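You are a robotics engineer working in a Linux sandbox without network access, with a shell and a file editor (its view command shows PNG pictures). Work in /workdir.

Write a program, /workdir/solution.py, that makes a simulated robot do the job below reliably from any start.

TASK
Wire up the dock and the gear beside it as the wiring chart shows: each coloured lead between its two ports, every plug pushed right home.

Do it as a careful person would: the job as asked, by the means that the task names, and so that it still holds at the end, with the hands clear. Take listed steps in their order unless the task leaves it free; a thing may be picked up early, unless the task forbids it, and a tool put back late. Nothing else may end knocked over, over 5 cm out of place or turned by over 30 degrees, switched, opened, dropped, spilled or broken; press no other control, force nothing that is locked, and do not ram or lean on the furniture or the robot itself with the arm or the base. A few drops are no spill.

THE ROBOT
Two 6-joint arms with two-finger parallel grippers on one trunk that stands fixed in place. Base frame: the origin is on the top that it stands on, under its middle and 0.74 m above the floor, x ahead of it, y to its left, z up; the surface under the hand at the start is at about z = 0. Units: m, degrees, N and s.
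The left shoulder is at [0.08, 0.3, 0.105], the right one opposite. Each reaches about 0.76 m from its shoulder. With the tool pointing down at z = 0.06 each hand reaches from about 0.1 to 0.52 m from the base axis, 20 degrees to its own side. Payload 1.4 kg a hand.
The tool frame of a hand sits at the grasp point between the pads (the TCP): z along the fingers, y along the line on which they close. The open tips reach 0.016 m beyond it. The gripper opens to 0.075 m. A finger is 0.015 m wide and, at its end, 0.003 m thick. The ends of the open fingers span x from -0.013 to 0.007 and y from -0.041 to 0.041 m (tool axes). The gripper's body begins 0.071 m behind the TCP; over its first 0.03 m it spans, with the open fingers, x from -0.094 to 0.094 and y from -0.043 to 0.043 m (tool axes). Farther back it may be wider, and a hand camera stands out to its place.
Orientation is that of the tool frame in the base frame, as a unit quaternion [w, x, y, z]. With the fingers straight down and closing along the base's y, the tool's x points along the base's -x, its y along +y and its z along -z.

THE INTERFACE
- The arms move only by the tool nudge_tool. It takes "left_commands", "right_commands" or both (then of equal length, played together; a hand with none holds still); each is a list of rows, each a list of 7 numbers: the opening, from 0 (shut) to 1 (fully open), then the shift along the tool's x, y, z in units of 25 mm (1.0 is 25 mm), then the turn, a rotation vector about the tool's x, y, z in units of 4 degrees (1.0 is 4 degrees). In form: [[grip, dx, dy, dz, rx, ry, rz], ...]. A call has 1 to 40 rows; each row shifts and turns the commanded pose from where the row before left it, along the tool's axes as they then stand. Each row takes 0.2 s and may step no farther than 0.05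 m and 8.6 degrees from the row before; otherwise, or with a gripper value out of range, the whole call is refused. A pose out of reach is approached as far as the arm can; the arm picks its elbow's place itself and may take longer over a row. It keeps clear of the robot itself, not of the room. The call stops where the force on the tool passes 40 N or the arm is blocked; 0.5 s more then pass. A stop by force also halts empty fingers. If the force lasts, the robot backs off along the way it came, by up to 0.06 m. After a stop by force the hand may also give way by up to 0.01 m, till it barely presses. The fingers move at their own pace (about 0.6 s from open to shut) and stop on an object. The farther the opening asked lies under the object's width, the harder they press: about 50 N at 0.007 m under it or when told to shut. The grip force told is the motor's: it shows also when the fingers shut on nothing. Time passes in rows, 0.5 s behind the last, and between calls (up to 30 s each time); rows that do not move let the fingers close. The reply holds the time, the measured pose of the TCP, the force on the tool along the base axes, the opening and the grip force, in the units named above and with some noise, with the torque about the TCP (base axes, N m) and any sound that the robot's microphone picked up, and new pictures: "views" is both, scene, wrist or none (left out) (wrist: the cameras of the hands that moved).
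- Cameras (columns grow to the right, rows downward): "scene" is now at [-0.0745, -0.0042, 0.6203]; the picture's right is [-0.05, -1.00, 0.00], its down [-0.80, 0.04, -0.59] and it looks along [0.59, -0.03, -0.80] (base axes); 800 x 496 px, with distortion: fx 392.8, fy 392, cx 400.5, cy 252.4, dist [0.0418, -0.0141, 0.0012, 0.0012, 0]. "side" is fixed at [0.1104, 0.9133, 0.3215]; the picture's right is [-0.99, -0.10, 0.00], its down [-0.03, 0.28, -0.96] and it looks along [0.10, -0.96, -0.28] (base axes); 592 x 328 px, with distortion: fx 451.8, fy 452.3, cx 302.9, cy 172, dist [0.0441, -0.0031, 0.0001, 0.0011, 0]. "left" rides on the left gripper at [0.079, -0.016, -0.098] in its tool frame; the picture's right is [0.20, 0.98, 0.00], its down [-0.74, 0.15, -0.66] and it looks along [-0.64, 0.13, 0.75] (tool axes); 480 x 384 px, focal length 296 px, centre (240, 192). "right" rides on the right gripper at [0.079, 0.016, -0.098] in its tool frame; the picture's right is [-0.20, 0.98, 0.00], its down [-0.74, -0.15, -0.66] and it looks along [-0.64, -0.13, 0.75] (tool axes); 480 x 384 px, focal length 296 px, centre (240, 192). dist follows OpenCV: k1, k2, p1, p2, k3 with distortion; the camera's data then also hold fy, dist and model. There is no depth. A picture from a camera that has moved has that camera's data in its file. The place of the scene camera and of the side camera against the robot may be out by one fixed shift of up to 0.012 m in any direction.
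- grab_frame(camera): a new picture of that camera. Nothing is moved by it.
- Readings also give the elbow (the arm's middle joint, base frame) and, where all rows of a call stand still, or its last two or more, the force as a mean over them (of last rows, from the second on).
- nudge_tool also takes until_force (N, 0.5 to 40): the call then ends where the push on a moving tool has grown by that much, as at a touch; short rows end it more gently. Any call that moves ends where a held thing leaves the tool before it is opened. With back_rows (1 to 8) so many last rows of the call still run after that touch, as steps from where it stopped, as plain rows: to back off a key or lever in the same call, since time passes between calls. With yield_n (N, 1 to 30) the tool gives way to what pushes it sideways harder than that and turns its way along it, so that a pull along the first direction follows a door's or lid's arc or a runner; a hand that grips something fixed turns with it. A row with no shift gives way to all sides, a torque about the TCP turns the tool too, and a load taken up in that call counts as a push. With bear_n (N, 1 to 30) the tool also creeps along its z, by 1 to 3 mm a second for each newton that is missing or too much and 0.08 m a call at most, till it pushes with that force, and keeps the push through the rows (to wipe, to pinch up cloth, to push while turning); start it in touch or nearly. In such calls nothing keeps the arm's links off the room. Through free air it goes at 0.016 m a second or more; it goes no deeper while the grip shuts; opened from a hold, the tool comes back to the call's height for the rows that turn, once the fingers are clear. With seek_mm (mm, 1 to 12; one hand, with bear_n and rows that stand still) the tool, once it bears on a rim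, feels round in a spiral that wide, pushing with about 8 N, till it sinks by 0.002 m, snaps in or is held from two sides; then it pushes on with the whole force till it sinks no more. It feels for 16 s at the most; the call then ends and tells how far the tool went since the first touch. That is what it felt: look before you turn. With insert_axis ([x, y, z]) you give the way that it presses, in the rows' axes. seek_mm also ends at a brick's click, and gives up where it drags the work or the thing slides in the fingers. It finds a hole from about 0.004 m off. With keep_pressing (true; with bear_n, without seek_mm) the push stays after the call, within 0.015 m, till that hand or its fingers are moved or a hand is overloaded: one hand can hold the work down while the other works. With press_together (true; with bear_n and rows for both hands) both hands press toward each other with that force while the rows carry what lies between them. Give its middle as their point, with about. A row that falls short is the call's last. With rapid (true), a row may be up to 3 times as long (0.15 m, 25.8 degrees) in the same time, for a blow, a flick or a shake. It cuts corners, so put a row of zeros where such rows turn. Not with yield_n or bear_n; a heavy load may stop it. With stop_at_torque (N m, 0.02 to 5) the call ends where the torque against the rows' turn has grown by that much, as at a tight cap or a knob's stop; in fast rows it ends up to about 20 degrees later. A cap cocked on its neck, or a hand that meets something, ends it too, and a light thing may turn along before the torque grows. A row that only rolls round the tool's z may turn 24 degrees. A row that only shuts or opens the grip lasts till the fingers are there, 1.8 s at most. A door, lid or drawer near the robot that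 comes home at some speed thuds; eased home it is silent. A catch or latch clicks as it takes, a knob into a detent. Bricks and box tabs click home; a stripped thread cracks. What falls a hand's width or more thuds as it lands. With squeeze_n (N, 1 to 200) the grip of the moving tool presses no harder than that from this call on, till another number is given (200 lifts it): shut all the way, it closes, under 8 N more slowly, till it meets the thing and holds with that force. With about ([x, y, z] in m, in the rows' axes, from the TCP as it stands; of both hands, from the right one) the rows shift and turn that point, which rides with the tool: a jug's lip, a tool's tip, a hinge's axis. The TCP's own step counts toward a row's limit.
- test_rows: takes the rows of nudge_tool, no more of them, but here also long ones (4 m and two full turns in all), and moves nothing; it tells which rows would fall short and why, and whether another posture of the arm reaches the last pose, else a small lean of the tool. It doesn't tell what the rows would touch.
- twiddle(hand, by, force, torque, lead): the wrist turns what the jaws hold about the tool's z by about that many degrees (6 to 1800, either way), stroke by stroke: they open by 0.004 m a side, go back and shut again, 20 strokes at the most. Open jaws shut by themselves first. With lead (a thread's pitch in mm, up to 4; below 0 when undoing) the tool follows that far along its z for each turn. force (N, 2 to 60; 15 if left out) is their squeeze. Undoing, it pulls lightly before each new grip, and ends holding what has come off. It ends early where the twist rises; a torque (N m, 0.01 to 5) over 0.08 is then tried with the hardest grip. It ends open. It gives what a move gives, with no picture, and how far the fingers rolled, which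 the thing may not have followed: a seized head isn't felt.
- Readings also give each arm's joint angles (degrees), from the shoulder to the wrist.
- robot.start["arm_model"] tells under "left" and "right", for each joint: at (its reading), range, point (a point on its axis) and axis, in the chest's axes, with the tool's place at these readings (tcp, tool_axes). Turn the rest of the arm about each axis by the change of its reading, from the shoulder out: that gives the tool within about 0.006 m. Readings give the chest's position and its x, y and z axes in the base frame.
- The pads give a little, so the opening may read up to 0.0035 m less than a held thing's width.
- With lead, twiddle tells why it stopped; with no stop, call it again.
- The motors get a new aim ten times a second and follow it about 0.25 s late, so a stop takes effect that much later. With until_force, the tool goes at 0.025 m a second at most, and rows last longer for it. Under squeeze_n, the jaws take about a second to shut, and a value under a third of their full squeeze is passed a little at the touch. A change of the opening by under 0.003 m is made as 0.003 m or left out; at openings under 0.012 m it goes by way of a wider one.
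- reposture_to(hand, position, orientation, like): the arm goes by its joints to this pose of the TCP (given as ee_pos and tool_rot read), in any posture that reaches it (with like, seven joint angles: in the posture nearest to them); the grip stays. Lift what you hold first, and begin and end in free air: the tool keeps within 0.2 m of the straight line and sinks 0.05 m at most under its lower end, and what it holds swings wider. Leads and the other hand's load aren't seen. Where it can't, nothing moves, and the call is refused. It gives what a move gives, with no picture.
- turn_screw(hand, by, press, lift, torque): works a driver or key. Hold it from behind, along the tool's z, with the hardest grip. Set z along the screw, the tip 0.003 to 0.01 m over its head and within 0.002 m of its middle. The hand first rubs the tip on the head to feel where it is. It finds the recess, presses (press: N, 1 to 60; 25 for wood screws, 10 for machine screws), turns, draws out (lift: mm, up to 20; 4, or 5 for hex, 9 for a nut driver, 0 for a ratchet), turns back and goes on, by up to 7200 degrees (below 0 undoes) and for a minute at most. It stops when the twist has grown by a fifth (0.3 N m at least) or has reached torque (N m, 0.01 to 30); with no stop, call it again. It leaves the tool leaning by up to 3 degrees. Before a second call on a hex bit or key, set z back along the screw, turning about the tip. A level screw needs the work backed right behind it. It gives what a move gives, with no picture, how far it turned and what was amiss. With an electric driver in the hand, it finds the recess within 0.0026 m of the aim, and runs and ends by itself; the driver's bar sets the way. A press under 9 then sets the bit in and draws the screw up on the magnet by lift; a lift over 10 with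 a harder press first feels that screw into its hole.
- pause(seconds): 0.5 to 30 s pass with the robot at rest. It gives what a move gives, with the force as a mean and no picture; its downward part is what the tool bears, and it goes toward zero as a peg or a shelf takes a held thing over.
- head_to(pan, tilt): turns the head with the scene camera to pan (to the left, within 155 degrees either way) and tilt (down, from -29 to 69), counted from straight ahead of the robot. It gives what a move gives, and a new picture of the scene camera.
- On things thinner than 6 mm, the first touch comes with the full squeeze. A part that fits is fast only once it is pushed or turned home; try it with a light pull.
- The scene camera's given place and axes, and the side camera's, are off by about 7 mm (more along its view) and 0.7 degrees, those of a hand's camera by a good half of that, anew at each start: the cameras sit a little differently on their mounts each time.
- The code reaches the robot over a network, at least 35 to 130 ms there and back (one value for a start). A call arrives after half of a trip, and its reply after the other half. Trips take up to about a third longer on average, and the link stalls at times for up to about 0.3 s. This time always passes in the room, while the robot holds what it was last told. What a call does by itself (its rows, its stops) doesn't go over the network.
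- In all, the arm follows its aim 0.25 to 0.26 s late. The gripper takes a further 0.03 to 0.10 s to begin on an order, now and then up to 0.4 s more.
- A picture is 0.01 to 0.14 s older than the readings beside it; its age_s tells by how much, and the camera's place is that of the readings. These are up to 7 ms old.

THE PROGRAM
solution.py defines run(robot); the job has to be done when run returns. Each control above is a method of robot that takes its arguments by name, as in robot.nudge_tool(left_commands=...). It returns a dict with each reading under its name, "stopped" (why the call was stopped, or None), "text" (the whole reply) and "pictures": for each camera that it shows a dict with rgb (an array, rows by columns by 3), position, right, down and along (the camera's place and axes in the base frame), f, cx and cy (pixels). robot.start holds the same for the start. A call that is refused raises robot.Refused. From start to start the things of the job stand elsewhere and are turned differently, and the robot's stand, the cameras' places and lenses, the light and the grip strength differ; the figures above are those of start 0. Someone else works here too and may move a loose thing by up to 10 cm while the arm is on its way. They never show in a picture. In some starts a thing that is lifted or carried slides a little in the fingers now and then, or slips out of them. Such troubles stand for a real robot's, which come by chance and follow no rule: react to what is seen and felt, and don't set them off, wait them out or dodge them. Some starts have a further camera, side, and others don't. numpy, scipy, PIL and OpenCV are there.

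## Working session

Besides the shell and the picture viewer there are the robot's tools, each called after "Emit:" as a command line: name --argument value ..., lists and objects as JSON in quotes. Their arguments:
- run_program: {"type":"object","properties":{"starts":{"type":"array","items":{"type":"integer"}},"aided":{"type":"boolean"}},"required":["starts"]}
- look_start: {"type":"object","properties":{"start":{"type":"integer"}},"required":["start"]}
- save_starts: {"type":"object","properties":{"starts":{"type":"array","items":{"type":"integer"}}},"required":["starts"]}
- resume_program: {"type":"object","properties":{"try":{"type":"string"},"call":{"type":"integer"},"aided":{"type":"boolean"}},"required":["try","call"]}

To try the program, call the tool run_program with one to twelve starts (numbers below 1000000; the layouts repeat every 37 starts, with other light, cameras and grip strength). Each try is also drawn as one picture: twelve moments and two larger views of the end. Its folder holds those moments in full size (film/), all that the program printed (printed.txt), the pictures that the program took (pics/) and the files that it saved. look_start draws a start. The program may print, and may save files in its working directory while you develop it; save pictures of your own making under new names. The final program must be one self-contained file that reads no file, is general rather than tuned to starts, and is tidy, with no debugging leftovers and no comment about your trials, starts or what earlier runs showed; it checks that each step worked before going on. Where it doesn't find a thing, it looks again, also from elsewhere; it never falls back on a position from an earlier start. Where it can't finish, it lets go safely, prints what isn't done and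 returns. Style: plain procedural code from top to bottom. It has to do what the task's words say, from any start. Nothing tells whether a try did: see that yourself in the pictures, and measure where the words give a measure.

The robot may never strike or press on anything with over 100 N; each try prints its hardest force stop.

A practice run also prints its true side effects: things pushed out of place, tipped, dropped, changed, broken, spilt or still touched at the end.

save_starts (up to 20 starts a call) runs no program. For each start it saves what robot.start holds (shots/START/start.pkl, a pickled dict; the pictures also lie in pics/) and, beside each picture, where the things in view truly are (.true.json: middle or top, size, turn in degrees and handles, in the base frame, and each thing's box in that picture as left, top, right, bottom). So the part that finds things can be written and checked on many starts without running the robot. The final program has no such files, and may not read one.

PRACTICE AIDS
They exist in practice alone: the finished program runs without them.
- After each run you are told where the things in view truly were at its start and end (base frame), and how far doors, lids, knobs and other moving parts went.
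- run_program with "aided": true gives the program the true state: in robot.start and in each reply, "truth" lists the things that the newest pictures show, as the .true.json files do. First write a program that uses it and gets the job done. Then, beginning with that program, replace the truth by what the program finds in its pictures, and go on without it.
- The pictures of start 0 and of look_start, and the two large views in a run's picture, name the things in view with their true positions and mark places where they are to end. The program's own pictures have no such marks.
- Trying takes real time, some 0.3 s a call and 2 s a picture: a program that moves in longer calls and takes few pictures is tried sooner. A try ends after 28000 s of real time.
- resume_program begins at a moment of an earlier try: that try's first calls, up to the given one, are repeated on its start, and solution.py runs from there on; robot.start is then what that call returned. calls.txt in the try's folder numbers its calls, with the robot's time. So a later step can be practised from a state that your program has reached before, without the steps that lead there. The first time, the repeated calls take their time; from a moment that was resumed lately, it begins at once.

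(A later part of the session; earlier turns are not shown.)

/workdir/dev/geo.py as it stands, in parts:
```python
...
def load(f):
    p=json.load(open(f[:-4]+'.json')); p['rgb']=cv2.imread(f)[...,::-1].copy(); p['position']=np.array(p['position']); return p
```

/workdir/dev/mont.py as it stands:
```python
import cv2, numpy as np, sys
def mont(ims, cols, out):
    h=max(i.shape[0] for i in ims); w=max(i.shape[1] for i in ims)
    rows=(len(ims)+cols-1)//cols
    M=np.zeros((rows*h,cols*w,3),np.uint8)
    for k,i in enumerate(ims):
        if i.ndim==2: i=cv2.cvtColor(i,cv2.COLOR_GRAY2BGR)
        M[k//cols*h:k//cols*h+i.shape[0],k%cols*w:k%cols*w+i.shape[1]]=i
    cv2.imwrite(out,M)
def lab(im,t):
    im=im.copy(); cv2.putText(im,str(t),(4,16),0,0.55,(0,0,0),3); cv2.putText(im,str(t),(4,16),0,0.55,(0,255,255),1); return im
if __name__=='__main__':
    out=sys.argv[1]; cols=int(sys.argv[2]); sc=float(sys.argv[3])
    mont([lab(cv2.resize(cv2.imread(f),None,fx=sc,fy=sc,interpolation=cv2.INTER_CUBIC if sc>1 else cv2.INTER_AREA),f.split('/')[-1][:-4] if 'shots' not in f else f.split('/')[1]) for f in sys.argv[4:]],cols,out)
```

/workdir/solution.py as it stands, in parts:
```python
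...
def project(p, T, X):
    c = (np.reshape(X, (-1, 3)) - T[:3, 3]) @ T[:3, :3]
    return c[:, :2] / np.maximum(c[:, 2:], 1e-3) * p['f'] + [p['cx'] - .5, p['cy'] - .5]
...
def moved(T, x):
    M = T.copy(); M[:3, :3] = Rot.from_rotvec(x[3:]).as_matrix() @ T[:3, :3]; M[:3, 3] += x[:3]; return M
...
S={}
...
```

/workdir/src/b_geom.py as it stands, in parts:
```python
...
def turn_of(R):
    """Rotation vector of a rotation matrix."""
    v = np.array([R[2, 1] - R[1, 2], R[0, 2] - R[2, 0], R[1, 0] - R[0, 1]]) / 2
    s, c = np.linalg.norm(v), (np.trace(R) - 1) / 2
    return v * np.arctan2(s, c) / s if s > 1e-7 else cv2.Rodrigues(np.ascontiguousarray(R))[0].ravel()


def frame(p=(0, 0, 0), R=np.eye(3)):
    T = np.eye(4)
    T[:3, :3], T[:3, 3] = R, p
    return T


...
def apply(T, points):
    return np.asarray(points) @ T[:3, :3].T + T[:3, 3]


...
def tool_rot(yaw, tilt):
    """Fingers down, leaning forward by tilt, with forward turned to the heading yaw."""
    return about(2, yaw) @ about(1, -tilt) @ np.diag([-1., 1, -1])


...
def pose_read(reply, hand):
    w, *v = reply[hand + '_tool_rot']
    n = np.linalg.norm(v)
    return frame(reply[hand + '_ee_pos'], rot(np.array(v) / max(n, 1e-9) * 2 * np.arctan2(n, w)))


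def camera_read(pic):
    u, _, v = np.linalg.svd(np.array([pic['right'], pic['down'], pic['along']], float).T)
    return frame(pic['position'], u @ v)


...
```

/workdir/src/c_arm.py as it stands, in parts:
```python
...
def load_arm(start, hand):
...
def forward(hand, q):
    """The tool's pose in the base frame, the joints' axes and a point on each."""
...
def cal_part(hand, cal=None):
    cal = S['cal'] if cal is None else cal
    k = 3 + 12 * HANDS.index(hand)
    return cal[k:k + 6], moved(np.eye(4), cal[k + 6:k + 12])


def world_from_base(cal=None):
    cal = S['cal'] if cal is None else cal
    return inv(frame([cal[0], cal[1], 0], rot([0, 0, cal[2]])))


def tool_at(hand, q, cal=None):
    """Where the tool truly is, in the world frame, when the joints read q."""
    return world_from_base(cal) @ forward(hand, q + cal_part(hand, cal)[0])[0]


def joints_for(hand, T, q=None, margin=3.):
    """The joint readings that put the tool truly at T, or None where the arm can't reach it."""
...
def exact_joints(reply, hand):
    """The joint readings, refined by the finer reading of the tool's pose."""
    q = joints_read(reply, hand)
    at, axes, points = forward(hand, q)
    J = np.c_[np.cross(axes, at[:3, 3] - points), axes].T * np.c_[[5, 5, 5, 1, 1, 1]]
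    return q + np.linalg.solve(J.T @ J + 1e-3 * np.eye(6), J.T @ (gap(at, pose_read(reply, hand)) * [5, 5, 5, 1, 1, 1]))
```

View /workdir/v/a.png

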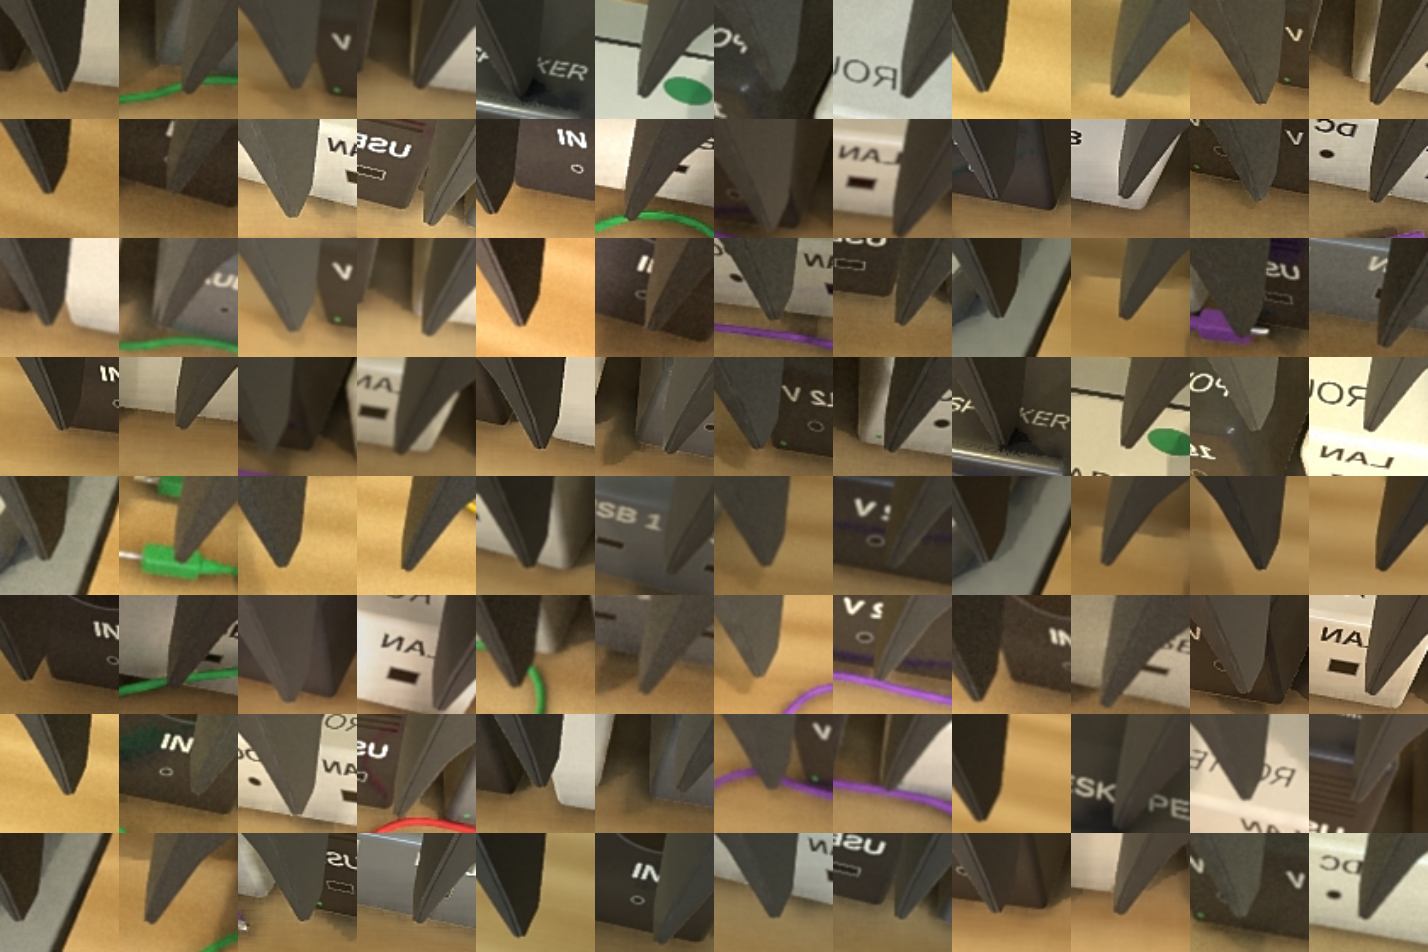

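```bash
cd /workdir/src; cat > d_row.py <<'E'


# ---------------------------------------------------------------- the device fronts: lettering and sockets

FONT = {  # advance and pen strokes of each letter, for a cap height of 10
    'I': (4.0, [[2, 0, 2, 10]]),
    'N': (10.5, [[1.9, 0, 1.9, 10, 2.2, 10, 8.2, 0, 8.6, 0, 8.6, 10]]),
    'U': (10.5, [[1.9, 10, 1.9, 3.6, 2.8, 1.4, 5.2, .7, 7.6, 1.4, 8.5, 3.6, 8.5, 10]]),
    'S': (9.7, [[7.8, 7.8, 6.9, 9, 4.8, 9.3, 2.6, 8.8, 1.9, 7.3, 2.9, 5.8, 6.9, 4.5, 8.1, 2.9, 7.3, 1.2, 4.8, .7, 2.4, 1.2, 1.5, 2.4]]),
    'B': (10.5, [[2, 5.2, 6.5, 5.2, 8.3, 4.4, 8.8, 2.9, 8.2, 1.4, 6.3, .8, 2, .8, 2, 9.2, 6, 9.2, 7.6, 8.7, 8.1, 7.4, 7.6, 6, 6, 5.2]]),
    'A': (10.5, [[1.4, 0, 5.2, 10, 9.1, 0], [2.7, 3.3, 7.8, 3.3]]),
    'D': (10.5, [[2, .8, 2, 9.2, 5, 9.2, 7.5, 8.3, 8.8, 6, 8.8, 4, 7.5, 1.7, 5, .8, 2, .8]]),
    'O': (11.3, [[5.6, .7, 3.1, 1.5, 1.7, 3.8, 1.7, 6.2, 3.1, 8.5, 5.6, 9.3, 8.2, 8.5, 9.6, 6.2, 9.6, 3.8, 8.2, 1.5, 5.6, .7]]),
    'L': (8.9, [[2, 10, 2, .8, 7.6, .8]]),
    'C': (10.5, [[8.8, 7.5, 7.7, 8.8, 5.6, 9.3, 3.2, 8.6, 1.7, 6.2, 1.7, 3.8, 3.2, 1.4, 5.6, .7, 7.8, 1.3, 9, 2.8]]),
    'V': (9.7, [[1.2, 10, 4.8, 0, 8.5, 10]]),
    '1': (8.1, [[1.7, 7.8, 4.4, 9.5, 4.4, .7], [1.7, .7, 7, .7]]),
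    '2': (8.1, [[1.6, 7.6, 2.4, 9, 4.1, 9.3, 5.8, 8.8, 6.4, 7.2, 5.5, 5.4, 2.6, 3, 1.4, .8, 6.8, .8]]),
    '9': (8.1, [[6.4, 6, 5.4, 4.5, 3.8, 4.1, 2.1, 4.8, 1.5, 6.7, 2.2, 8.7, 3.9, 9.3, 5.8, 8.5, 6.6, 5.2, 5.8, 1.6, 3.9, .7, 1.9, 1.7]]),
    ' ': (4.0, [])}
DEVICES = {  # left edge, right edge, height, shade of the front
    'speaker': (.3675, .2925, .125, 50), 'label maker': (.2625, .1575, .09, 190), 'dock': (.1275, -.1275, .056, 90),
    'drive': (-.159, -.205, .095, 50), 'router': (-.235, -.355, .056, 190), 'power unit': (-.385, -.49, .06, 50)}
PORTS = [  # device, label, kind, place along the row, cap height of the label
    ('speaker', 'IN', 'audio', .330, .0099), ('label maker', 'USB', 'usb', .210, .0094), ('dock', 'AUDIO', 'audio', .100, .00836),
    ('dock', 'USB 1', 'usb', .050, .0091), ('dock', 'USB 2', 'usb', 0., .0091), ('dock', 'LAN', 'lan', -.050, .0097),
    ('dock', 'DC', 'dc', -.100, .0094), ('drive', 'USB', 'usb', -.1822, .0094), ('router', 'LAN', 'lan', -.2673, .0097),
    ('router', 'DC', 'dc', -.3233, .0094), ('power unit', '19 V', 'dc', -.4115, .0095), ('power unit', '12 V', 'dc', -.4635, .0095)]
PORT_Z, LABEL_Z, FACE_X = .025, .04615, .0007
HOLE = {'audio': (.0044, .0044), 'usb': (.0128, .0054), 'lan': (.0126, .009), 'dc': (.0064, .0064)}
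RES = .0004


def make_marks():
    """A place and a picture for each letter and each socket of the fronts."""
    marks, k = [], 8 / RES
    for n, (device, text, kind, y, cap) in enumerate(PORTS):
        shade, s = DEVICES[device][3], cap / 10
        edges = np.cumsum([0] + [FONT[c][0] for c in text])
        left = y + .0002 + s * edges[-1] / 2
        sheet = np.zeros((int(.02 * k), int(.06 * k)), np.uint8)
        for c, e in zip(text, edges):
            for line in FONT[c][1]:
                points = np.reshape(line, (-1, 2)) + [e, -5]
                cv2.polylines(sheet, [np.int32(points * [s * k, -s * k] + [.006 * k, .01 * k])], False, 255, int(1.85 * s * k))
        sheet[:int((.01 - 5.1 * s) * k)] = sheet[int((.01 + 5.1 * s) * k):] = 0
        sheet = cv2.resize(sheet, None, fx=1 / 8, fy=1 / 8, interpolation=cv2.INTER_AREA).astype(np.float32)
        sheet = cv2.GaussianBlur(sheet, (0, 0), .9) * (1 if shade < 128 else -1)
        for c, e in zip(text, edges):
            if c != ' ':
                a = round((.006 + (e - .6) * s) / RES) - 3 * (c == 'I')
                b = round((.006 + (e + FONT[c][0] + .6) * s) / RES) + 3 * (c == 'I')
                marks.append((np.array([FACE_X, left + .006 - (a + b) / 2 * RES, LABEL_Z]), sheet[7:43, a:b], n))
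        w, h = HOLE[kind]
        W, H = 2 * int((w / 2 + .003) / RES), 2 * int((h / 2 + .003) / RES)
        gy, gx = (np.mgrid[:H * 8, :W * 8] + .5 - np.array([H * 4, W * 4])[:, None, None]) / k
        out = np.hypot(gx, gy) - w / 2 if w == h else np.maximum(abs(gx) - w / 2, abs(gy) - h / 2)
        patch = np.where(out < 0, 42, np.where(out < .0006, 150, shade)).astype(np.float32)
        patch = cv2.GaussianBlur(cv2.resize(patch, (W, H), interpolation=cv2.INTER_AREA), (0, 0), .9)
        marks.append((np.array([0, y, PORT_Z]), patch, n))
    return marks


MARKS = make_marks()


def front_view(pic, image, C, at, w, h):
    """The plane of the fronts around the point at, as seen square on."""
    K = np.array([[pic['f'], 0, pic['cx'] - .5], [0, pic['f'], pic['cy'] - .5], [0, 0, 1]])
    H = K @ C[:3, :3].T @ np.c_[[0, -RES, 0], [0, 0, -RES], at + [0, RES * (w - 1) / 2, RES * (h - 1) / 2] - C[:3, 3]]
    return cv2.warpPerspective(image, H, (w, h), flags=cv2.INTER_CUBIC | cv2.WARP_INVERSE_MAP, borderMode=cv2.BORDER_REPLICATE)


def peak_offset(three):
    return (three[0] - three[2]) / (2 * (three[0] - 2 * three[1] + three[2]) - 1e-9)


def match_marks(pic, gray, C, reach, peaks, least):
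    """Rows of: number of the mark, its place, the place where it seems to be, and the score of the match."""
    found, m, edge = [], int(reach / RES), 6 - reach * 1000
    for i, (at, patch, _) in enumerate(MARKS):
        u, v = project(pic, C, at)[0]
        if not (edge < u < gray.shape[1] - edge and edge < v < gray.shape[0] - edge) or np.linalg.norm(at - C[:3, 3]) > .33:
            continue
        score = cv2.matchTemplate(front_view(pic, gray, C, at, patch.shape[1] + 2 * m, patch.shape[0] + 2 * m), patch, cv2.TM_CCOEFF_NORMED)
        top = (score == cv2.dilate(score, np.ones((7, 7)))) & (score > least)
        top[[0, -1]] = top[:, [0, -1]] = False
        for r, c in sorted(zip(*np.nonzero(top)), key=lambda rc: -score[rc])[:peaks]:
            dy, dz = c + peak_offset(score[r, c - 1:c + 2]) - m, r + peak_offset(score[r - 1:r + 2, c]) - m
            found.append((i, *at, *(at - [0, dy * RES, dz * RES]), score[r, c]))
    return np.reshape(found, (-1, 8))


def agreeing(found):
    """The matches that one shift, turn and small change of scale explains best."""
    a, b = found[:, 2] + 1j * found[:, 3], found[:, 5] + 1j * found[:, 6]
    i, j = np.nonzero(np.triu(abs(a[:, None] - a) > .008))
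    scale = (b[i] - b[j]) / (a[i] - a[j])
    i, scale = i[abs(scale - 1) < .16], scale[abs(scale - 1) < .16]
    if not len(i):
        return found[:0]
    near = abs(b[i, None] + scale[:, None] * (a - a[i, None]) - b) < .001 + .03 * abs(a - a[i, None])
    return found[near[np.argmax((near * (found[:, 7] - .45)).sum(1))]]


def locate_camera(pic, C0, reach, spread, fewest):
    """The camera's pose from the marks in its picture, with its information matrix; None if too few are seen."""
    gray = cv2.cvtColor(pic['rgb'], cv2.COLOR_RGB2GRAY).astype(np.float32)
    found = agreeing(match_marks(pic, gray, C0, reach, 4, .55))
    C, x = C0, np.zeros(6)
    for noise, next_reach in ((1., .004), (.25, .002), (.25, .0016), (.25, 0)):
        if len(found) < fewest:
            return None
        points, seen = found[:, 1:4], project(pic, C, found[:, 4:7])
        weight = (found[:, 7:] - .5) / .4 / noise

        def misses(x):
            e = (project(pic, moved(C0, x), points) - seen) * weight
            n = np.linalg.norm(e, axis=1, keepdims=True) + 1e-9
            return np.r_[(e * np.sqrt(4 * np.log1p(n ** 2 / 4)) / n).ravel(), x / np.repeat(spread, 3)]
        fit = least_squares(misses, x, x_scale=[.001] * 3 + [.01] * 3)
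        x = fit.x
        C = moved(C0, x)
        if next_reach:
            found = match_marks(pic, gray, C, next_reach, 1, .72)
    good = np.linalg.norm(project(pic, C, points) - seen, axis=1) < 1
    if good.sum() < fewest:
        return None
    return dict(C=C, info=fit.jac[:-6].T @ fit.jac[:-6], marks=found[good, 0].astype(int))
E
cat > e_cal.py <<'E'


# ---------------------------------------------------------------- calibration of the hands

def camera_at(hand, q, cal=None):
    return tool_at(hand, q, cal) @ S['mount'][hand] @ cal_part(hand, cal)[1]


def calibrate():
    """Fits the row's place, the joints' errors and the cameras' mounts to all sightings of marks and fingertips."""
    cal = S['cal']
    for _ in range(3):
        H = np.diag(CAL_SPREAD ** -2.)
        g = H @ (S['cal0'] - cal)
        W = world_from_base(cal)
        for hand, q, seen, info in S['fixes']:
            k = 3 + 12 * HANDS.index(hand)
            errors, mount = cal_part(hand, cal)
            T, axes, points = forward(hand, q + errors)
            C, axes, points = W @ T @ S['mount'][hand] @ mount, axes @ W[:3, :3].T, apply(W, points)
            J = np.zeros((6, len(cal)))
            J[:3, :2], J[:, 2] = -W[:3, :2], [C[1, 3], -C[0, 3], 0, 0, 0, -1]
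            J[:, k:k + 6] = np.c_[np.cross(axes, C[:3, 3] - points), axes].T
            J[:3, k + 6:k + 9] = J[3:, k + 9:k + 12] = C[:3, :3]
            miss = gap(C, seen)
            weight = info / max(1, miss @ info @ miss / 20)
            H, g = H + J.T @ weight @ J, g + J.T @ weight @ miss
        for hand, (pic, tips, seen) in S['tips'].items():
            k = 9 + 12 * HANDS.index(hand)

            def shown(x):
                return project(pic, S['mount'][hand] @ moved(np.eye(4), x), tips).ravel() / .5
            at = shown(cal[k:k + 6])
            J = np.array([(shown(cal[k:k + 6] + d) - at) / 1e-5 for d in np.eye(6) * 1e-5]).T
            H[k:k + 6, k:k + 6] += J.T @ J
            g[k:k + 6] += J.T @ (seen.ravel() / .5 - at)
        cal = cal + np.linalg.solve(H, g)
    S['cal'] = cal


def sight_row(hand, reach=.006, spread=(.002, .01), fewest=3):
    """Finds the fronts in the hand's newest picture, and adds that sighting to the calibration."""
    q = S['q'][hand]
    fix = locate_camera(S['pic'][hand], camera_at(hand, q), reach, spread, fewest)
    if fix:
        slack = np.diag(np.repeat([.0007, .005], 3) ** 2)
        S['fixes'].append((hand, q, fix['C'], np.linalg.inv(np.linalg.inv(fix['info'] + 1e-3 * np.eye(6)) + slack)))
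        calibrate()
    return fix
E
cat > f_move.py <<'E'


# ---------------------------------------------------------------- moving

def note(reply):
    S['reply'] = reply
    S['pic'].update(reply['pictures'])
    for hand in HANDS:
        S['q'][hand] = exact_joints(reply, hand)
    return reply


def tool(hand):
    return tool_at(hand, S['q'][hand])


def row_between(A, B, grip):
    d = inv(A) @ B
    return [float(v) for v in (grip, *d[:3, 3] / .025, *np.degrees(turn_of(d[:3, :3])) / 4)]


def send(hand, rows, look=False, **options):
    while True:
        part, rows = rows[:40], rows[40:]
        S['grip'][hand] = part[-1][0]
        reply = note(S['robot'].nudge_tool(**{hand + '_commands': part}, views='wrist' if look and not rows else 'none', **options))
        if not rows or reply['stopped']:
            return reply


def still(hand, count, grip=None):
    return [[float(S['grip'][hand] if grip is None else grip), 0, 0, 0, 0, 0, 0]] * count


def follow(hand, joints, grip=None, step=.04, hold=2, look=False, **options):
    """Moves through these joint readings, evenly in the joints from one to the next."""
    grip = S['grip'][hand] if grip is None else grip
    q, rows = S['q'][hand], []
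    for goal in joints:
        count = 1
        while True:
            poses = [forward(hand, q + (goal - q) * s)[0] for s in np.linspace(0, 1, count + 1)]
            part = [row_between(A, B, grip) for A, B in zip(poses, poses[1:])]
            excess = max(max(np.linalg.norm(r[1:4]) * .025 / step, np.linalg.norm(r[4:]) * 4 / 8) for r in part)
            if excess <= 1:
                break
            count = int(count * excess) + 1
        rows, q = rows + part, goal
    return send(hand, rows + still(hand, hold, grip), look, **options)


def line_joints(hand, A, B, q):
    """Joint readings along the straight way from A to B, or None if a part of it is out of reach."""
    d, joints = gap(A, B), []
    count = int(max(np.linalg.norm(d[:3]) / .035, np.linalg.norm(d[3:]) / .13)) + 1
    for s in np.linspace(0, 1, count + 1)[1:]:
        q = joints_for(hand, moved(A, d * s), q, 0)
        if q is None:
            return None
        joints.append(q)
    return joints


def slide(hand, T, **options):
    joints = line_joints(hand, tool(hand), T, S['q'][hand])
    return joints and follow(hand, joints, **options)


def begin(robot):
    start = robot.start
    S.update(robot=robot, arm={h: load_arm(start, h) for h in HANDS}, cal=np.zeros(len(CAL_SPREAD)), fixes=[], tips={}, pic={}, q={},
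             grip={h: 1. for h in HANDS}, mount={h: inv(pose_read(start, h)) @ camera_read(start['pictures'][h]) for h in HANDS})
    note(start)
E
cat > x_dbg.py <<'E'


import pickle
np.set_printoptions(precision=4, suppress=True, linewidth=170)
LOG = []
_note = note
def note(reply):
    r = dict(reply); r['pictures'] = {k: {a: b for a, b in p.items() if a != 'rgb'} for k, p in reply['pictures'].items()}
    r['cal'] = S['cal'].copy(); LOG.append(r)
    for l in reply['text'].split('\n'):
        k = l.split(':')[0]
        if not (k.startswith(('left_', 'right_', 'chest', 'head', 'time', 'picture')) or 'joints allow' in k) and S.get('verbose', 1): print('   >>', l[:500])
    return _note(reply)
def show(h, tag=''):
    T = tool(h); r = S['reply']; R = T[:3, :3]
    print(len(LOG) - 1, tag, 't', r['time'], 'p', (T[:3, 3] * 1000).round(1), 'tilt %.1f roll %.1f yaw %.1f' % tuple(np.degrees([np.arcsin(-R[2, 0]), np.arcsin(R[2, 1]), np.arctan2(-R[0, 1], R[1, 1])])), 'F', r[h + '_contact_force'], 'w', r[h + '_width'], r[h + '_gripper_force'])
def done():
    pickle.dump(dict(log=LOG, S={k: v for k, v in S.items() if k not in ('robot', 'reply', 'pic')}), open('log.pkl', 'wb'))
def goto(h, T, **kw):
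    q = joints_for(h, T)
    if q is None: print('unreachable', T[:3, 3]); return None
    return follow(h, [q], **kw)
E
cat > t1.py <<'E'
def run(robot):
    begin(robot)
    S['cal'][:3]=[.467,.119,0]; S['cal0']=S['cal'].copy()
    for h,s in (('left',1),('right',-1)):
        goto(h,world_from_base()@frame([.28,.3*s,.14],tool_rot(0,15)))
    for h,ys in (('left',(.27,.15,.05,-.05,.1)),('right',(-.42,-.3,-.15,-.05,-.33))):
        for y,yaw,tilt,x,z in zip(ys,(0,30,-25,0,55),(25,30,25,38,25),(-.11,-.10,-.11,-.06,-.1),(.07,.06,.07,.05,.07)):
            goto(h,frame([x,y,z],tool_rot(yaw,tilt)),look=True); f=sight_row(h,.025,(.012,.06),5); show(h,f and len(f['marks']))
        goto(h,world_from_base()@frame([.25,.3 if h=='left' else -.3,.14],tool_rot(0,15)))
    print(S['cal'])
    for h,s in (('left',1),('right',-1)):
        goto(h,world_from_base()@frame([.17,.53*s,.08],tool_rot(60*s,-10)))
        goto(h,world_from_base()@frame([.12,.55*s,.03],tool_rot(100*s,-10)))
        for g in (1,.66,.33,.16,0):
            send(h,still(h,5,g),True); show(h,'finger')
        goto(h,world_from_base()@frame([.17,.53*s,.12],tool_rot(60*s,-10)),grip=1)
    done()
E
cd /workdir; cat > mk <<'E'
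#!/bin/bash
cd /workdir/src; cat [a-w]_*.py x_dbg.py $1 > ../solution.py
E
chmod +x mk; ./mk t1.py; python3 -c "import solution"
```

```text
(no output)
```

Emit:
run_program --starts '[0]' --aided true

```text
start 0: the program ran to its end; ended at 59 s after 29 calls; force stops 0; side effects: none; picture: runs/008_start0/film.png
truly, at the start (base frame, m): green lead middle [0.418, 0.267, 0.003]; green plug middle [0.342, 0.387, 0.006], turned 33.0 degrees; green plug middle [0.39, 0.409, 0.006], turned 33.0 degrees; blue lead middle [0.259, 0.239, 0.003]; blue plug middle [0.212, 0.378, 0.006], turned 9.0 degrees; blue plug middle [0.265, 0.378, 0.006], turned 9.0 degrees; red lead middle [0.388, -0.039, 0.003]; red plug middle [0.404, 0.066, 0.006], turned 24.0 degrees; red plug middle [0.455, 0.08, 0.006], turned 24.0 degrees; yellow lead middle [0.232, -0.033, 0.003]; yellow plug middle [0.203, 0.113, 0.007], turned 1.0 degrees; yellow plug middle [0.255, 0.106, 0.007], turned 1.0 degrees; black lead middle [0.309, -0.342, 0.004]; black plug middle [0.233, -0.213, 0.007], turned 18.0 degrees; black plug middle [0.288, -0.207, 0.007], turned 24.0 degrees; purple lead middle [0.337, -0.264, 0.003]
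truly, at the end (base frame, m): green lead middle [0.418, 0.267, 0.003]; green plug middle [0.342, 0.387, 0.006], turned 33.0 degrees; green plug middle [0.39, 0.409, 0.006], turned 33.0 degrees; blue lead middle [0.259, 0.239, 0.003]; blue plug middle [0.212, 0.378, 0.006], turned 9.0 degrees; blue plug middle [0.265, 0.378, 0.006], turned 9.0 degrees; red lead middle [0.388, -0.039, 0.003]; red plug middle [0.404, 0.066, 0.006], turned 24.0 degrees; red plug middle [0.455, 0.08, 0.006], turned 24.0 degrees; yellow lead middle [0.232, -0.033, 0.003]; yellow plug middle [0.203, 0.113, 0.007], turned 1.0 degrees; yellow plug middle [0.255, 0.106, 0.007], turned 1.0 degrees; black lead middle [0.309, -0.342, 0.004]; black plug middle [0.233, -0.213, 0.007], turned 18.0 degrees; black plug middle [0.288, -0.207, 0.007], turned 24.0 degrees; purple lead middle [0.337, -0.264, 0.003]
9 0.1
11 13 t 23.3 p [-106.9 -145.7   63.9] tilt 24.5 roll 0.7 yaw -23.7 F [-4.2, -4.3, -1.3] w 0.0749 0.0
12 17 t 25.2 p [-61.2 -54.5  50.6] tilt 37.1 roll -0.2 yaw -1.0 F [-4.5, -5.6, -0.7] w 0.0749 0.1
13 6 t 28.1 p [ -93.5 -327.7   69.9] tilt 24.8 roll -1.2 yaw 54.6 F [4.4, 0.5, 0.6] w 0.0749 0.0
[ 0.4602  0.1201  0.0143 -0.01    0.0046  0.0057  0.0346 -0.0059 -0.0633  0.0034 -0.002  -0.0036 -0.0016  0.0002  0.0014  0.0201  0.0153 -0.0064  0.018   0.0306 -0.0191
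  0.0013 -0.0011 -0.0034  0.0014 -0.0036 -0.0052]
17 finger t 37.0 p [-336.3  428.8   31.3] tilt -10.8 roll 0.4 yaw 98.0 F [-0.5, -0.8, 1.4] w 0.0749 0.1
18 finger t 38.8 p [-336.3  428.9   31. ] tilt -10.8 roll 0.3 yaw 98.0 F [0.1, -2.6, 0.4] w 0.05 0.0
19 finger t 40.8 p [-336.3  428.9   30.9] tilt -11.0 roll 0.3 yaw 98.0 F [-0.2, -3.1, 0.5] w 0.0248 0.1
20 finger t 42.6 p [-336.2  429.1   30.9] tilt -10.8 roll 0.3 yaw 98.0 F [-0.3, -4.0, 0.4] w 0.0119 0.2
21 finger t 44.5 p [-336.1  429.3   31.1] tilt -10.9 roll 0.2 yaw 98.2 F [-0.9, -5.1, 0.6] w 0.0 39.0
   >> the right forearm leant on something, up to 43 N
   >> hardest press of base, trunk or arm so far: 42 N
   >> stops so far: 1
   >> stopped in row 8 (right hand): the arm was blocked (forearm on something outside); the commanded pose is now the measured one
unreachable [-0.3497 -0.6651  0.03  ]
   >> hardest press of base, trunk or arm so far: 42 N
   >> stops so far: 1
24 finger t 50.1 p [-233.1 -555.3  112.7] tilt 0.1 roll 0.4 yaw -36.4 F [2.5, -2.0, 1.2] w 0.0749 0.2
   >> hardest press of base, trunk or arm so far: 42 N
   >> stops so far: 1
25 finger t 52.0 p [-233.1 -555.4  112.7] tilt -0.0 roll 0.4 yaw -36.6 F [-1.6, 1.7, -0.8] w 0.05 0.0
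   >> hardest press of base, trunk or arm so far: 42 N
   >> stops so far: 1
26 finger t 53.8 p [-233.  -555.1  112.7] tilt -0.0 roll 0.4 yaw -36.4 F [0.5, -0.3, 0.0] w 0.0248 0.0
   >> hardest press of base, trunk or arm so far: 42 N
   >> stops so far: 1
27 finger t 55.6 p [-233.1 -555.3  112.7] tilt -0.0 roll 0.4 yaw -36.6 F [-0.8, 2.2, -0.8] w 0.0119 0.2
   >> hardest press of base, trunk or arm so far: 42 N
   >> stops so far: 1
28 finger t 57.5 p [-233.1 -555.4  112.7] tilt -0.0 roll 0.4 yaw -36.6 F [-1.4, 2.9, -1.8] w 0.0 38.4
   >> the right forearm leant on something, up to 38 N
   >> hardest press of base, trunk or arm so far: 42 N
   >> stops so far: 2
   >> stopped in row 2 (right hand): the arm was blocked (forearm on something outside); the commanded pose is now the measured one
```

```bash
cd /workdir; head -14 runs/008_start0/printed.txt; python3 - <<'E'
import cv2,numpy as np,sys
sys.path.insert(0,'dev')
from mont import *
ims=[]
for n in (17,19,20,21):
    im=cv2.imread(f'runs/008_start0/pics/{n:03d}_left.png')[::-1,::-1]
    ims.append(cv2.resize(im[20:270,100:400],None,fx=2.4,fy=2.4,interpolation=cv2.INTER_CUBIC))
mont(ims,2,'v/a.png')
E
```

```text
3 5 t 5.4 p [-112.1  276.7   66.6] tilt 23.4 roll 0.8 yaw -3.0 F [1.0, 0.5, 1.9] w 0.0749 0.1
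4 10 t 7.5 p [-100.7  149.2   58.3] tilt 28.8 roll 0.9 yaw 28.7 F [3.6, -0.4, 1.4] w 0.0749 0.1
5 14 t 10.0 p [-100.4   52.3   70.2] tilt 25.3 roll 1.0 yaw -23.5 F [-5.2, 3.0, -2.2] w 0.0749 0.0
6 20 t 11.8 p [-65.9 -49.3  49.6] tilt 37.1 roll 0.2 yaw -1.8 F [-2.3, 4.0, 0.1] w 0.0749 0.0
7 12 t 14.5 p [-97.4  95.   67. ] tilt 24.7 roll -1.0 yaw 55.2 F [1.7, 0.0, -1.0] w 0.0749 0.0
9 12 t 18.8 p [-123.1 -419.5   67.5] tilt 23.4 roll -2.0 yaw 0.6 F [-0.6, 1.4, 1.5] w 0.0749 0.0
10 9 t 20.7 p [ -98.8 -302.6   61.2] tilt 29.8 roll -0.7 yaw 29.7 F [-1.7, -1.2, 3.2] w 0.0749 0.1
11 13 t 23.3 p [-106.9 -145.7   63.9] tilt 24.5 roll 0.7 yaw -23.7 F [-4.2, -4.3, -1.3] w 0.0749 0.0
12 17 t 25.2 p [-61.2 -54.5  50.6] tilt 37.1 roll -0.2 yaw -1.0 F [-4.5, -5.6, -0.7] w 0.0749 0.1
13 6 t 28.1 p [ -93.5 -327.7   69.9] tilt 24.8 roll -1.2 yaw 54.6 F [4.4, 0.5, 0.6] w 0.0749 0.0
[ 0.4602  0.1201  0.0143 -0.01    0.0046  0.0057  0.0346 -0.0059 -0.0633  0.0034 -0.002  -0.0036 -0.0016  0.0002  0.0014  0.0201  0.0153 -0.0064  0.018   0.0306 -0.0191
  0.0013 -0.0011 -0.0034  0.0014 -0.0036 -0.0052]
17 finger t 37.0 p [-336.3  428.8   31.3] tilt -10.8 roll 0.4 yaw 98.0 F [-0.5, -0.8, 1.4] w 0.0749 0.1
18 finger t 38.8 p [-336.3  428.9   31. ] tilt -10.8 roll 0.3 yaw 98.0 F [0.1, -2.6, 0.4] w 0.05 0.0[ WARN:0@0.007] global loadsave.cpp:275 findDecoder imread_('runs/008_start0/pics/017_left.png'): can't open/read file: check file path/integrity
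Traceback (most recent call last):
  File "<stdin>", line 6, in <module>
TypeError: 'NoneType' object is not subscriptable
```

View /workdir/v/a.png

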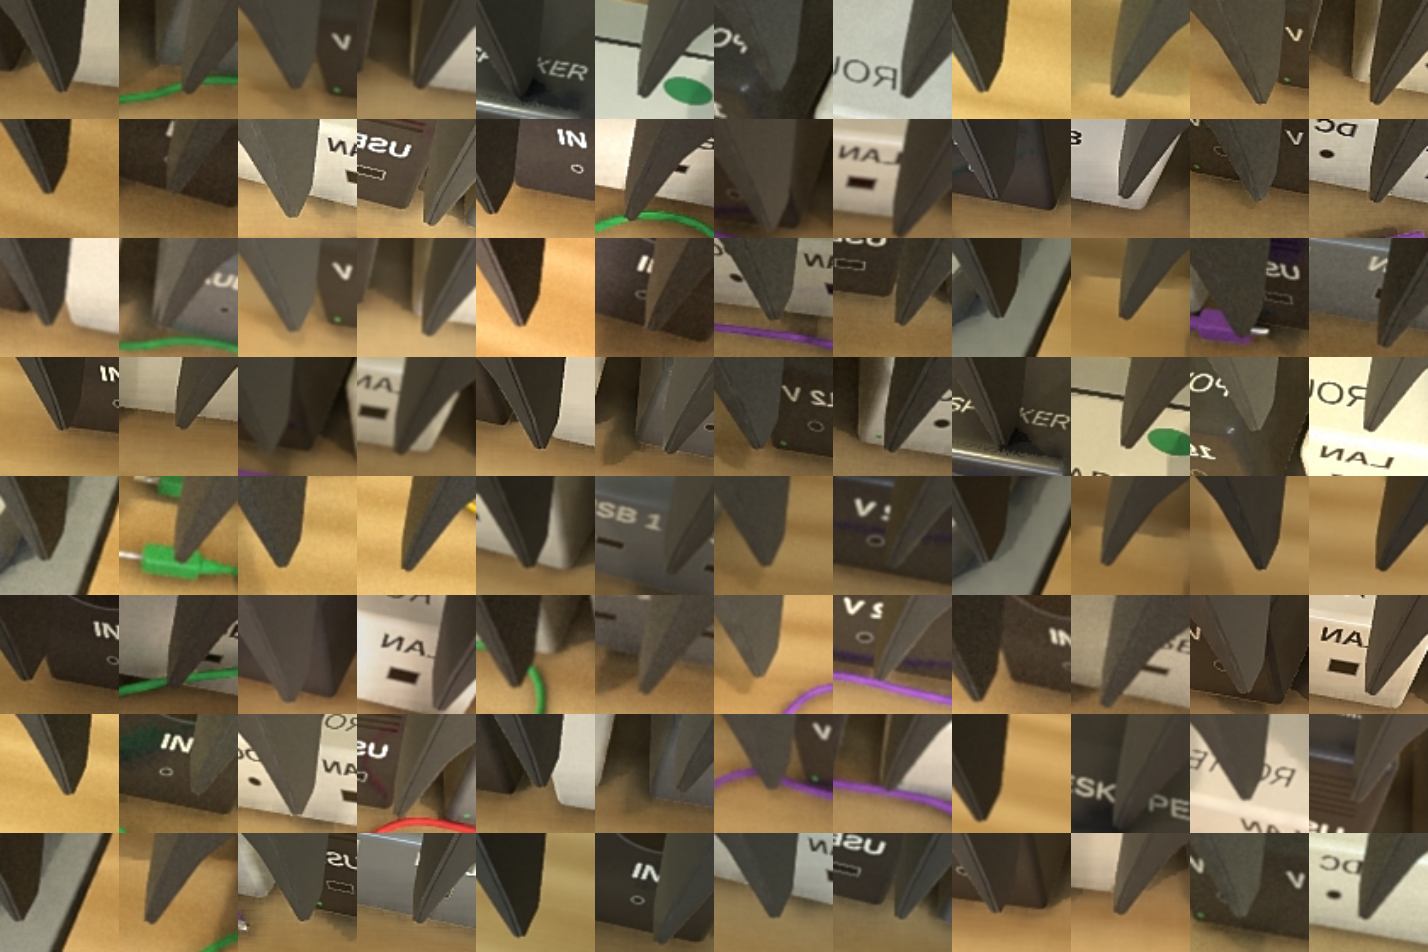

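```bash
cd /workdir; ls runs/008_start0/pics | grep png | tr '\n' ' '; cat runs/008_start0/calls.txt | head -3; cat runs/008_start0/pics/003_left.json
```

```text
000_left.png 000_right.png 000_scene.png 000_side.png 003_left.png 005_left.png 006_left.png 007_left.png 009_left.png 012_right.png 013_right.png 014_right.png 016_right.png 017_right.png 022_left.png 024_left.png 025_left.png 026_left.png 028_left.png 032_right.png 033_right.png 034_right.png 036_right.png 037_right.png 1 1.8 s nudge_tool
2 3.6 s nudge_tool
3 5.4 s nudge_tool
{"position": [0.2475, 0.3731, 0.1285], "right": [-0.1904, 0.9786, -0.0785], "down": [0.392, 0.1492, 0.9078], "along": [0.9, 0.142, -0.412], "f": 296.1, "cx": 240.0, "cy": 192.0, "age_s": 0.126}
```

```bash
cd /workdir; cat > dev/rl.py <<'E'
import glob,pickle,cv2,numpy as np,sys,os
sys.path.insert(0,'/workdir/dev')
from mont import *
def rundir(n): return sorted(glob.glob(f'/workdir/runs/{int(n):03d}_*'))[0]
def loadrun(n):
    d=rundir(n); D=pickle.load(open(d+'/log.pkl','rb')); log=D['log']
    for cam in ('left','right','scene','side'):
        fs=sorted(glob.glob(f'{d}/pics/*_{cam}.png'),key=lambda f:int(os.path.basename(f).split('_')[0])); rs=[r for r in log if cam in r['pictures']]
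        for r,f in zip(rs[::-1],fs[::-1]): r['pictures'][cam]['file']=f
    return log,D['S']
def pic(r,cam=None):
    cam=cam or [c for c in r['pictures']][0]
    p=dict(r['pictures'][cam]); p['rgb']=cv2.imread(p['file'])[...,::-1].copy(); return p
def up(p): return np.ascontiguousarray(p['rgb'][...,::-1] if 'dist' in p else p['rgb'][::-1,::-1,::-1])
def lib():
    return ''.join(open(f).read() for f in sorted(glob.glob('/workdir/src/[a-w]_*.py')))
if __name__=='__main__':
    # run cols scale [crop=x0,y0,x1,y1] idx...
    log,_=loadrun(sys.argv[1]); cols=int(sys.argv[2]); sc=float(sys.argv[3]); a=sys.argv[4:]; crop=None
    if a[0].startswith('crop='): crop=list(map(int,a[0][5:].split(','))); a=a[1:]
    idx=[]
    for t in a: idx+=list(range(int(t.split('-')[0]),int(t.split('-')[-1])+1))
    ims=[]
    for i in idx:
        if i>=len(log): continue
        for c in log[i]['pictures']:
            im=up(pic(log[i],c))
            if crop and c in('left','right'): im=im[crop[1]:crop[3],crop[0]:crop[2]]
            ims.append(lab(cv2.resize(im,None,fx=sc,fy=sc,interpolation=cv2.INTER_CUBIC if sc>1 else cv2.INTER_AREA),f'{i} {c[0]}'))
    mont(ims,cols,'/workdir/v/a.png'); print(len(ims))
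E
python3 dev/rl.py 8 2 2.4 crop=100,20,400,270 17 19 20 21
```

```text
4
```

View /workdir/v/a.png

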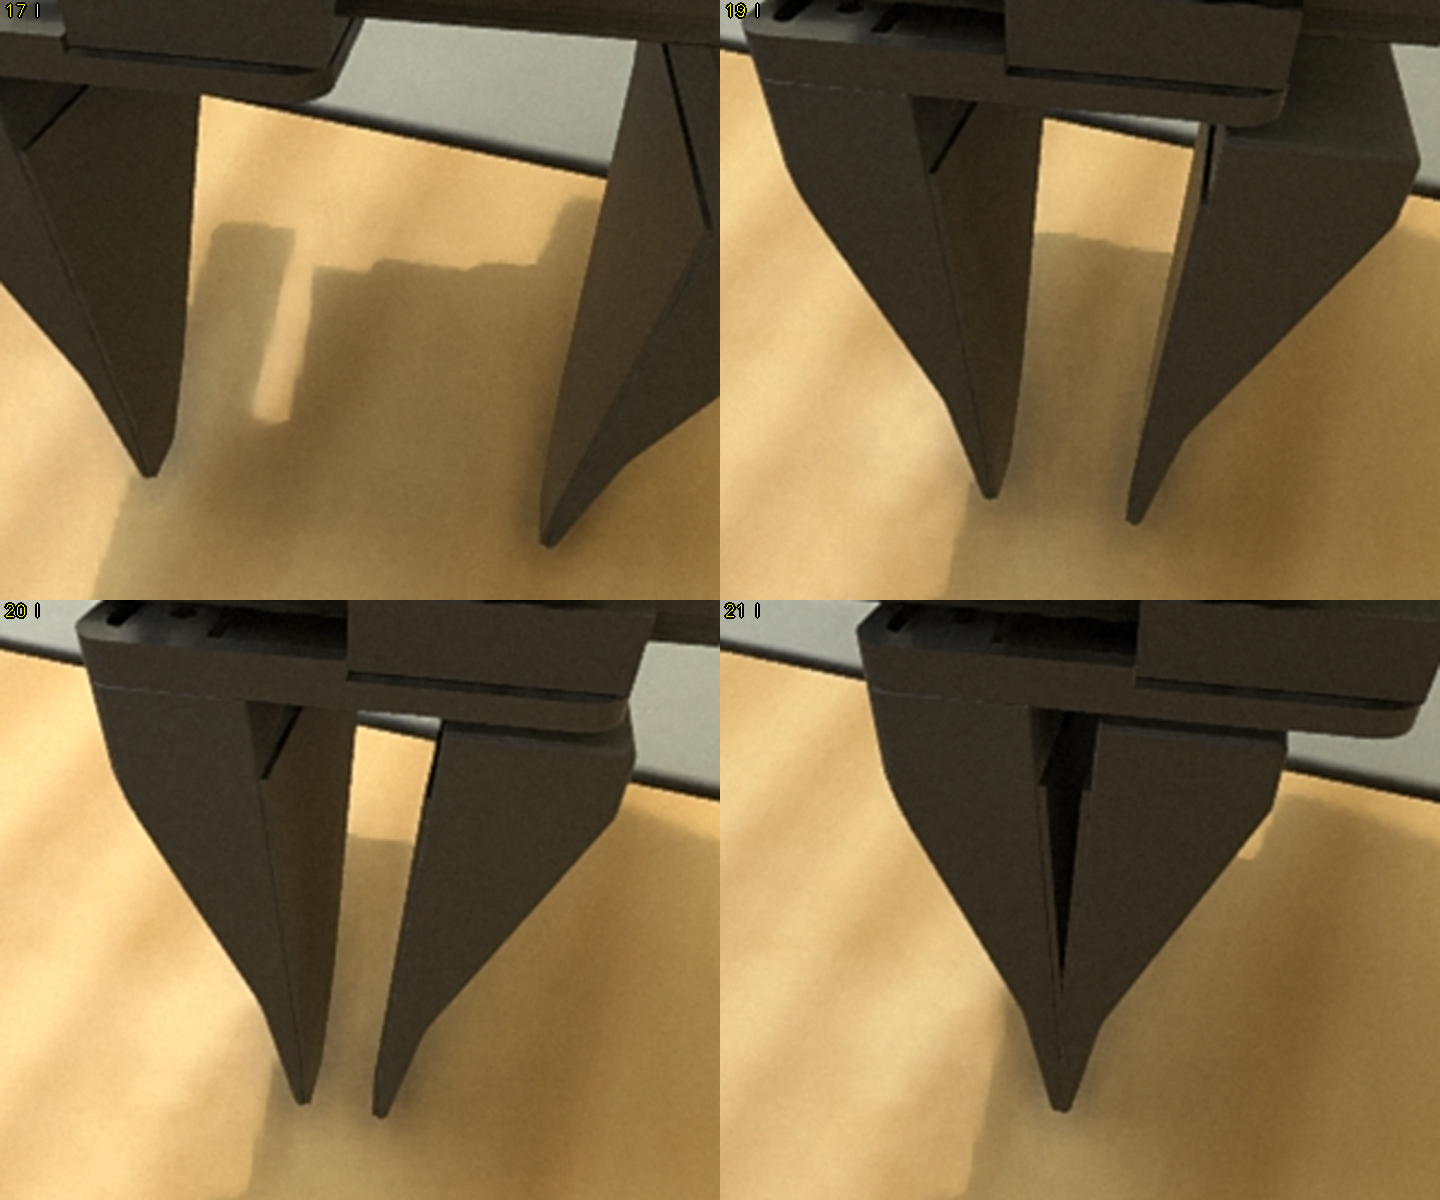

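```bash
cd /workdir; cat > dev/fing.py <<'E'
from rl import *
exec(lib())
np.set_printoptions(precision=2,suppress=True,linewidth=170)
log,S0=loadrun(8); S.update(S0)
def sdist(poly,pts):
    h=cv2.convexHull(poly.astype(np.float32),returnPoints=False).ravel(); P=poly[h]; e=np.roll(P,-1,0)-P; n=np.c_[e[:,1],-e[:,0]]; n/=np.linalg.norm(n,axis=1,keepdims=True)+1e-12
    if np.mean(((P.mean(0)-P)*n).sum(1))>0: n=-n
    return (pts@n.T-(P*n).sum(1)).max(1)
data=[]
for i in (17,18,19,20,21):
    p=pic(log[i]); g=p['rgb'][...,0].astype(np.float32); m=(g<100).astype(np.uint8)
    lo=cv2.erode(g,np.ones((7,7))); hi=cv2.dilate(g,np.ones((7,7))); m=g<np.where(hi-lo>45,(lo+hi)/2,100)
    cs=cv2.findContours(m.astype(np.uint8),cv2.RETR_LIST,cv2.CHAIN_APPROX_NONE)[0]; P=np.vstack([c[:,0] for c in cs if len(c)>100]).astype(float)
    P=P[(P[:,1]<275)&(P[:,0]>5)&(P[:,0]<470)&(P[:,1]>100)]
    gb=cv2.GaussianBlur(g,(0,0),.8); gx,gy=cv2.Sobel(gb,-1,1,0)/8,cv2.Sobel(gb,-1,0,1)/8; ij=(P[:,1].astype(int),P[:,0].astype(int))
    G=np.c_[gx[ij],gy[ij]]; n=np.linalg.norm(G,axis=1); P=P+G/n[:,None]*np.clip(((lo+hi)[ij]/2-gb[ij])/n,-1,1.5)[:,None]
    data.append((p,log[i]['left_width'],P))
def pieces(x,w,s):
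    sec=x.reshape(-1,7)/1000  # z_back,z_front,x_back,x_front,y_in,y_out_back,y_out_front
    V=[np.array([[xb,yi,zb],[xb,yo,zb],[xf,yi,zf],[xf,yf,zf]])*[1,s,1]+[0,s*w/2,0] for zb,zf,xb,xf,yi,yo,yf in sec]
    return [np.vstack([a,b]) for a,b in zip(V,V[1:])]
x0=np.array([[16,16,2,-5,0,1.5,1.5],[0,-2,4,-20,.3,7,4],[-40,-40,10,-80,1,28,15]],float).ravel()
def res(y):
    x=y[:-6]; C=S['mount']['left']@moved(np.eye(4),y[-6:]/1000); out=[]
    for p,w,P in data:
        d=np.min([sdist(project(p,C,V),P) for s in(1,-1) for V in pieces(x,w,s)],0); out.append(d*(1+2*(P[:,1]<P[:,1].min()+0)))
    pr=(x-x0)/8; pr[0]*=100; pr[2]*=100; pr[4]*=100
    return np.concatenate(out+[pr,y[-6:]/[8,8,8,7,7,7]])
y=np.r_[x0,0,0,0,0,0,0]
y=least_squares(lambda m:res(np.r_[x0,m]),y[-6:],loss='soft_l1').x; y=np.r_[x0,y]
for sc in (2,.5):
    r=least_squares(res,y,loss='cauchy',f_scale=sc); y=r.x; print(r.cost,np.median(abs(r.fun)))
print(y[:-6].reshape(-1,7),y[-6:])
ims=[]
for p,w,P in data[::2]+data[3:4]:
    im=cv2.resize(p['rgb'][...,::-1],None,fx=2.4,fy=2.4,interpolation=cv2.INTER_CUBIC); C=S['mount']['left']@moved(np.eye(4),y[-6:]/1000)
    for s in (1,-1):
        for V in pieces(y[:-6],w,s): cv2.polylines(im,[cv2.convexHull(np.int32((project(p,C,V)+.5)*2.4))],True,(0,255,0),1)
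    ims.append(im[::-1,::-1][200:650,240:960])
mont(ims,2,'/workdir/v/a.png')
E
cd dev; python3 fing.py
```

```text
16435.206458933564 2.504739137584295
1853.0143287586707 2.5874662538054167
[[  61.57    8.15   30.14  -21.04    0.14    0.14    1.44]
 [   4.62  -17.11   -1.87  -24.12    0.5     2.05    5.83]
 [ -38.92  -34.93   29.39 -172.16    3.19   25.19   15.  ]] [  10.9   -71.57   26.56 -632.3  -101.44  -81.71]
```

```bash
cd /workdir/dev; python3 - <<'E'
s=open('fing.py').read()
s=s.replace("P=P[(P[:,1]<275)&(P[:,0]>5)&(P[:,0]<470)&(P[:,1]>100)]","P=P[(P[:,1]<262)&(P[:,0]>60)&(P[:,0]<420)&(P[:,1]>125)]; P=P[lo[P[:,1].astype(int),P[:,0].astype(int)]<85]")
s=s.replace("y=least_squares(lambda m:res(np.r_[x0,m]),y[-6:],loss='soft_l1').x; y=np.r_[x0,y]","""p=data[0][0]
m=least_squares(lambda m:(project(p,S['mount']['left']@moved(np.eye(4),np.r_[m/1000,0,0,0]),[[.002,.0382,.016],[.002,-.0382,.016]])-[[317,164.8],[151.6,135.6]]).ravel(),np.zeros(3)).x; print(m); y[-6:-3]=m""")
s=s.replace("return np.concatenate(out+[pr,y[-6:]/[8,8,8,7,7,7]])","d=np.concatenate(out); return np.r_[np.sign(d)*SC*np.sqrt(np.log1p((d/SC)**2)),pr,y[-6:]/[8,8,8,7,7,7]]")
s=s.replace("for sc in (2,.5):","for SC in (4,1,.5):").replace(",loss='cauchy',f_scale=sc","")
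s=s.replace("    ims.append(im[::-1","    for u,v in P: cv2.circle(im,(int((u+.5)*2.4),int((v+.5)*2.4)),0,(0,0,255))\n    ims.append(im[::-1")
open('fing.py','w').write(s)
E
python3 fing.py
```

```text
[2.21 2.78 3.66]
2884.439579532352 0.9401471902155797
1064.7170520549637 0.6534621478986619
499.0536764352809 0.4724218110500058
[[  16.01   16.69    1.99   -8.77    0.02    2.84    1.5 ]
 [ -13.97   -5.81    4.47  -36.34    0.86    6.53    0.86]
 [ -63.87 -127.98    0.31  -11.8     7.56   28.     64.41]] [  3.62   4.94   2.1   13.98 -11.62   6.9 ]
```

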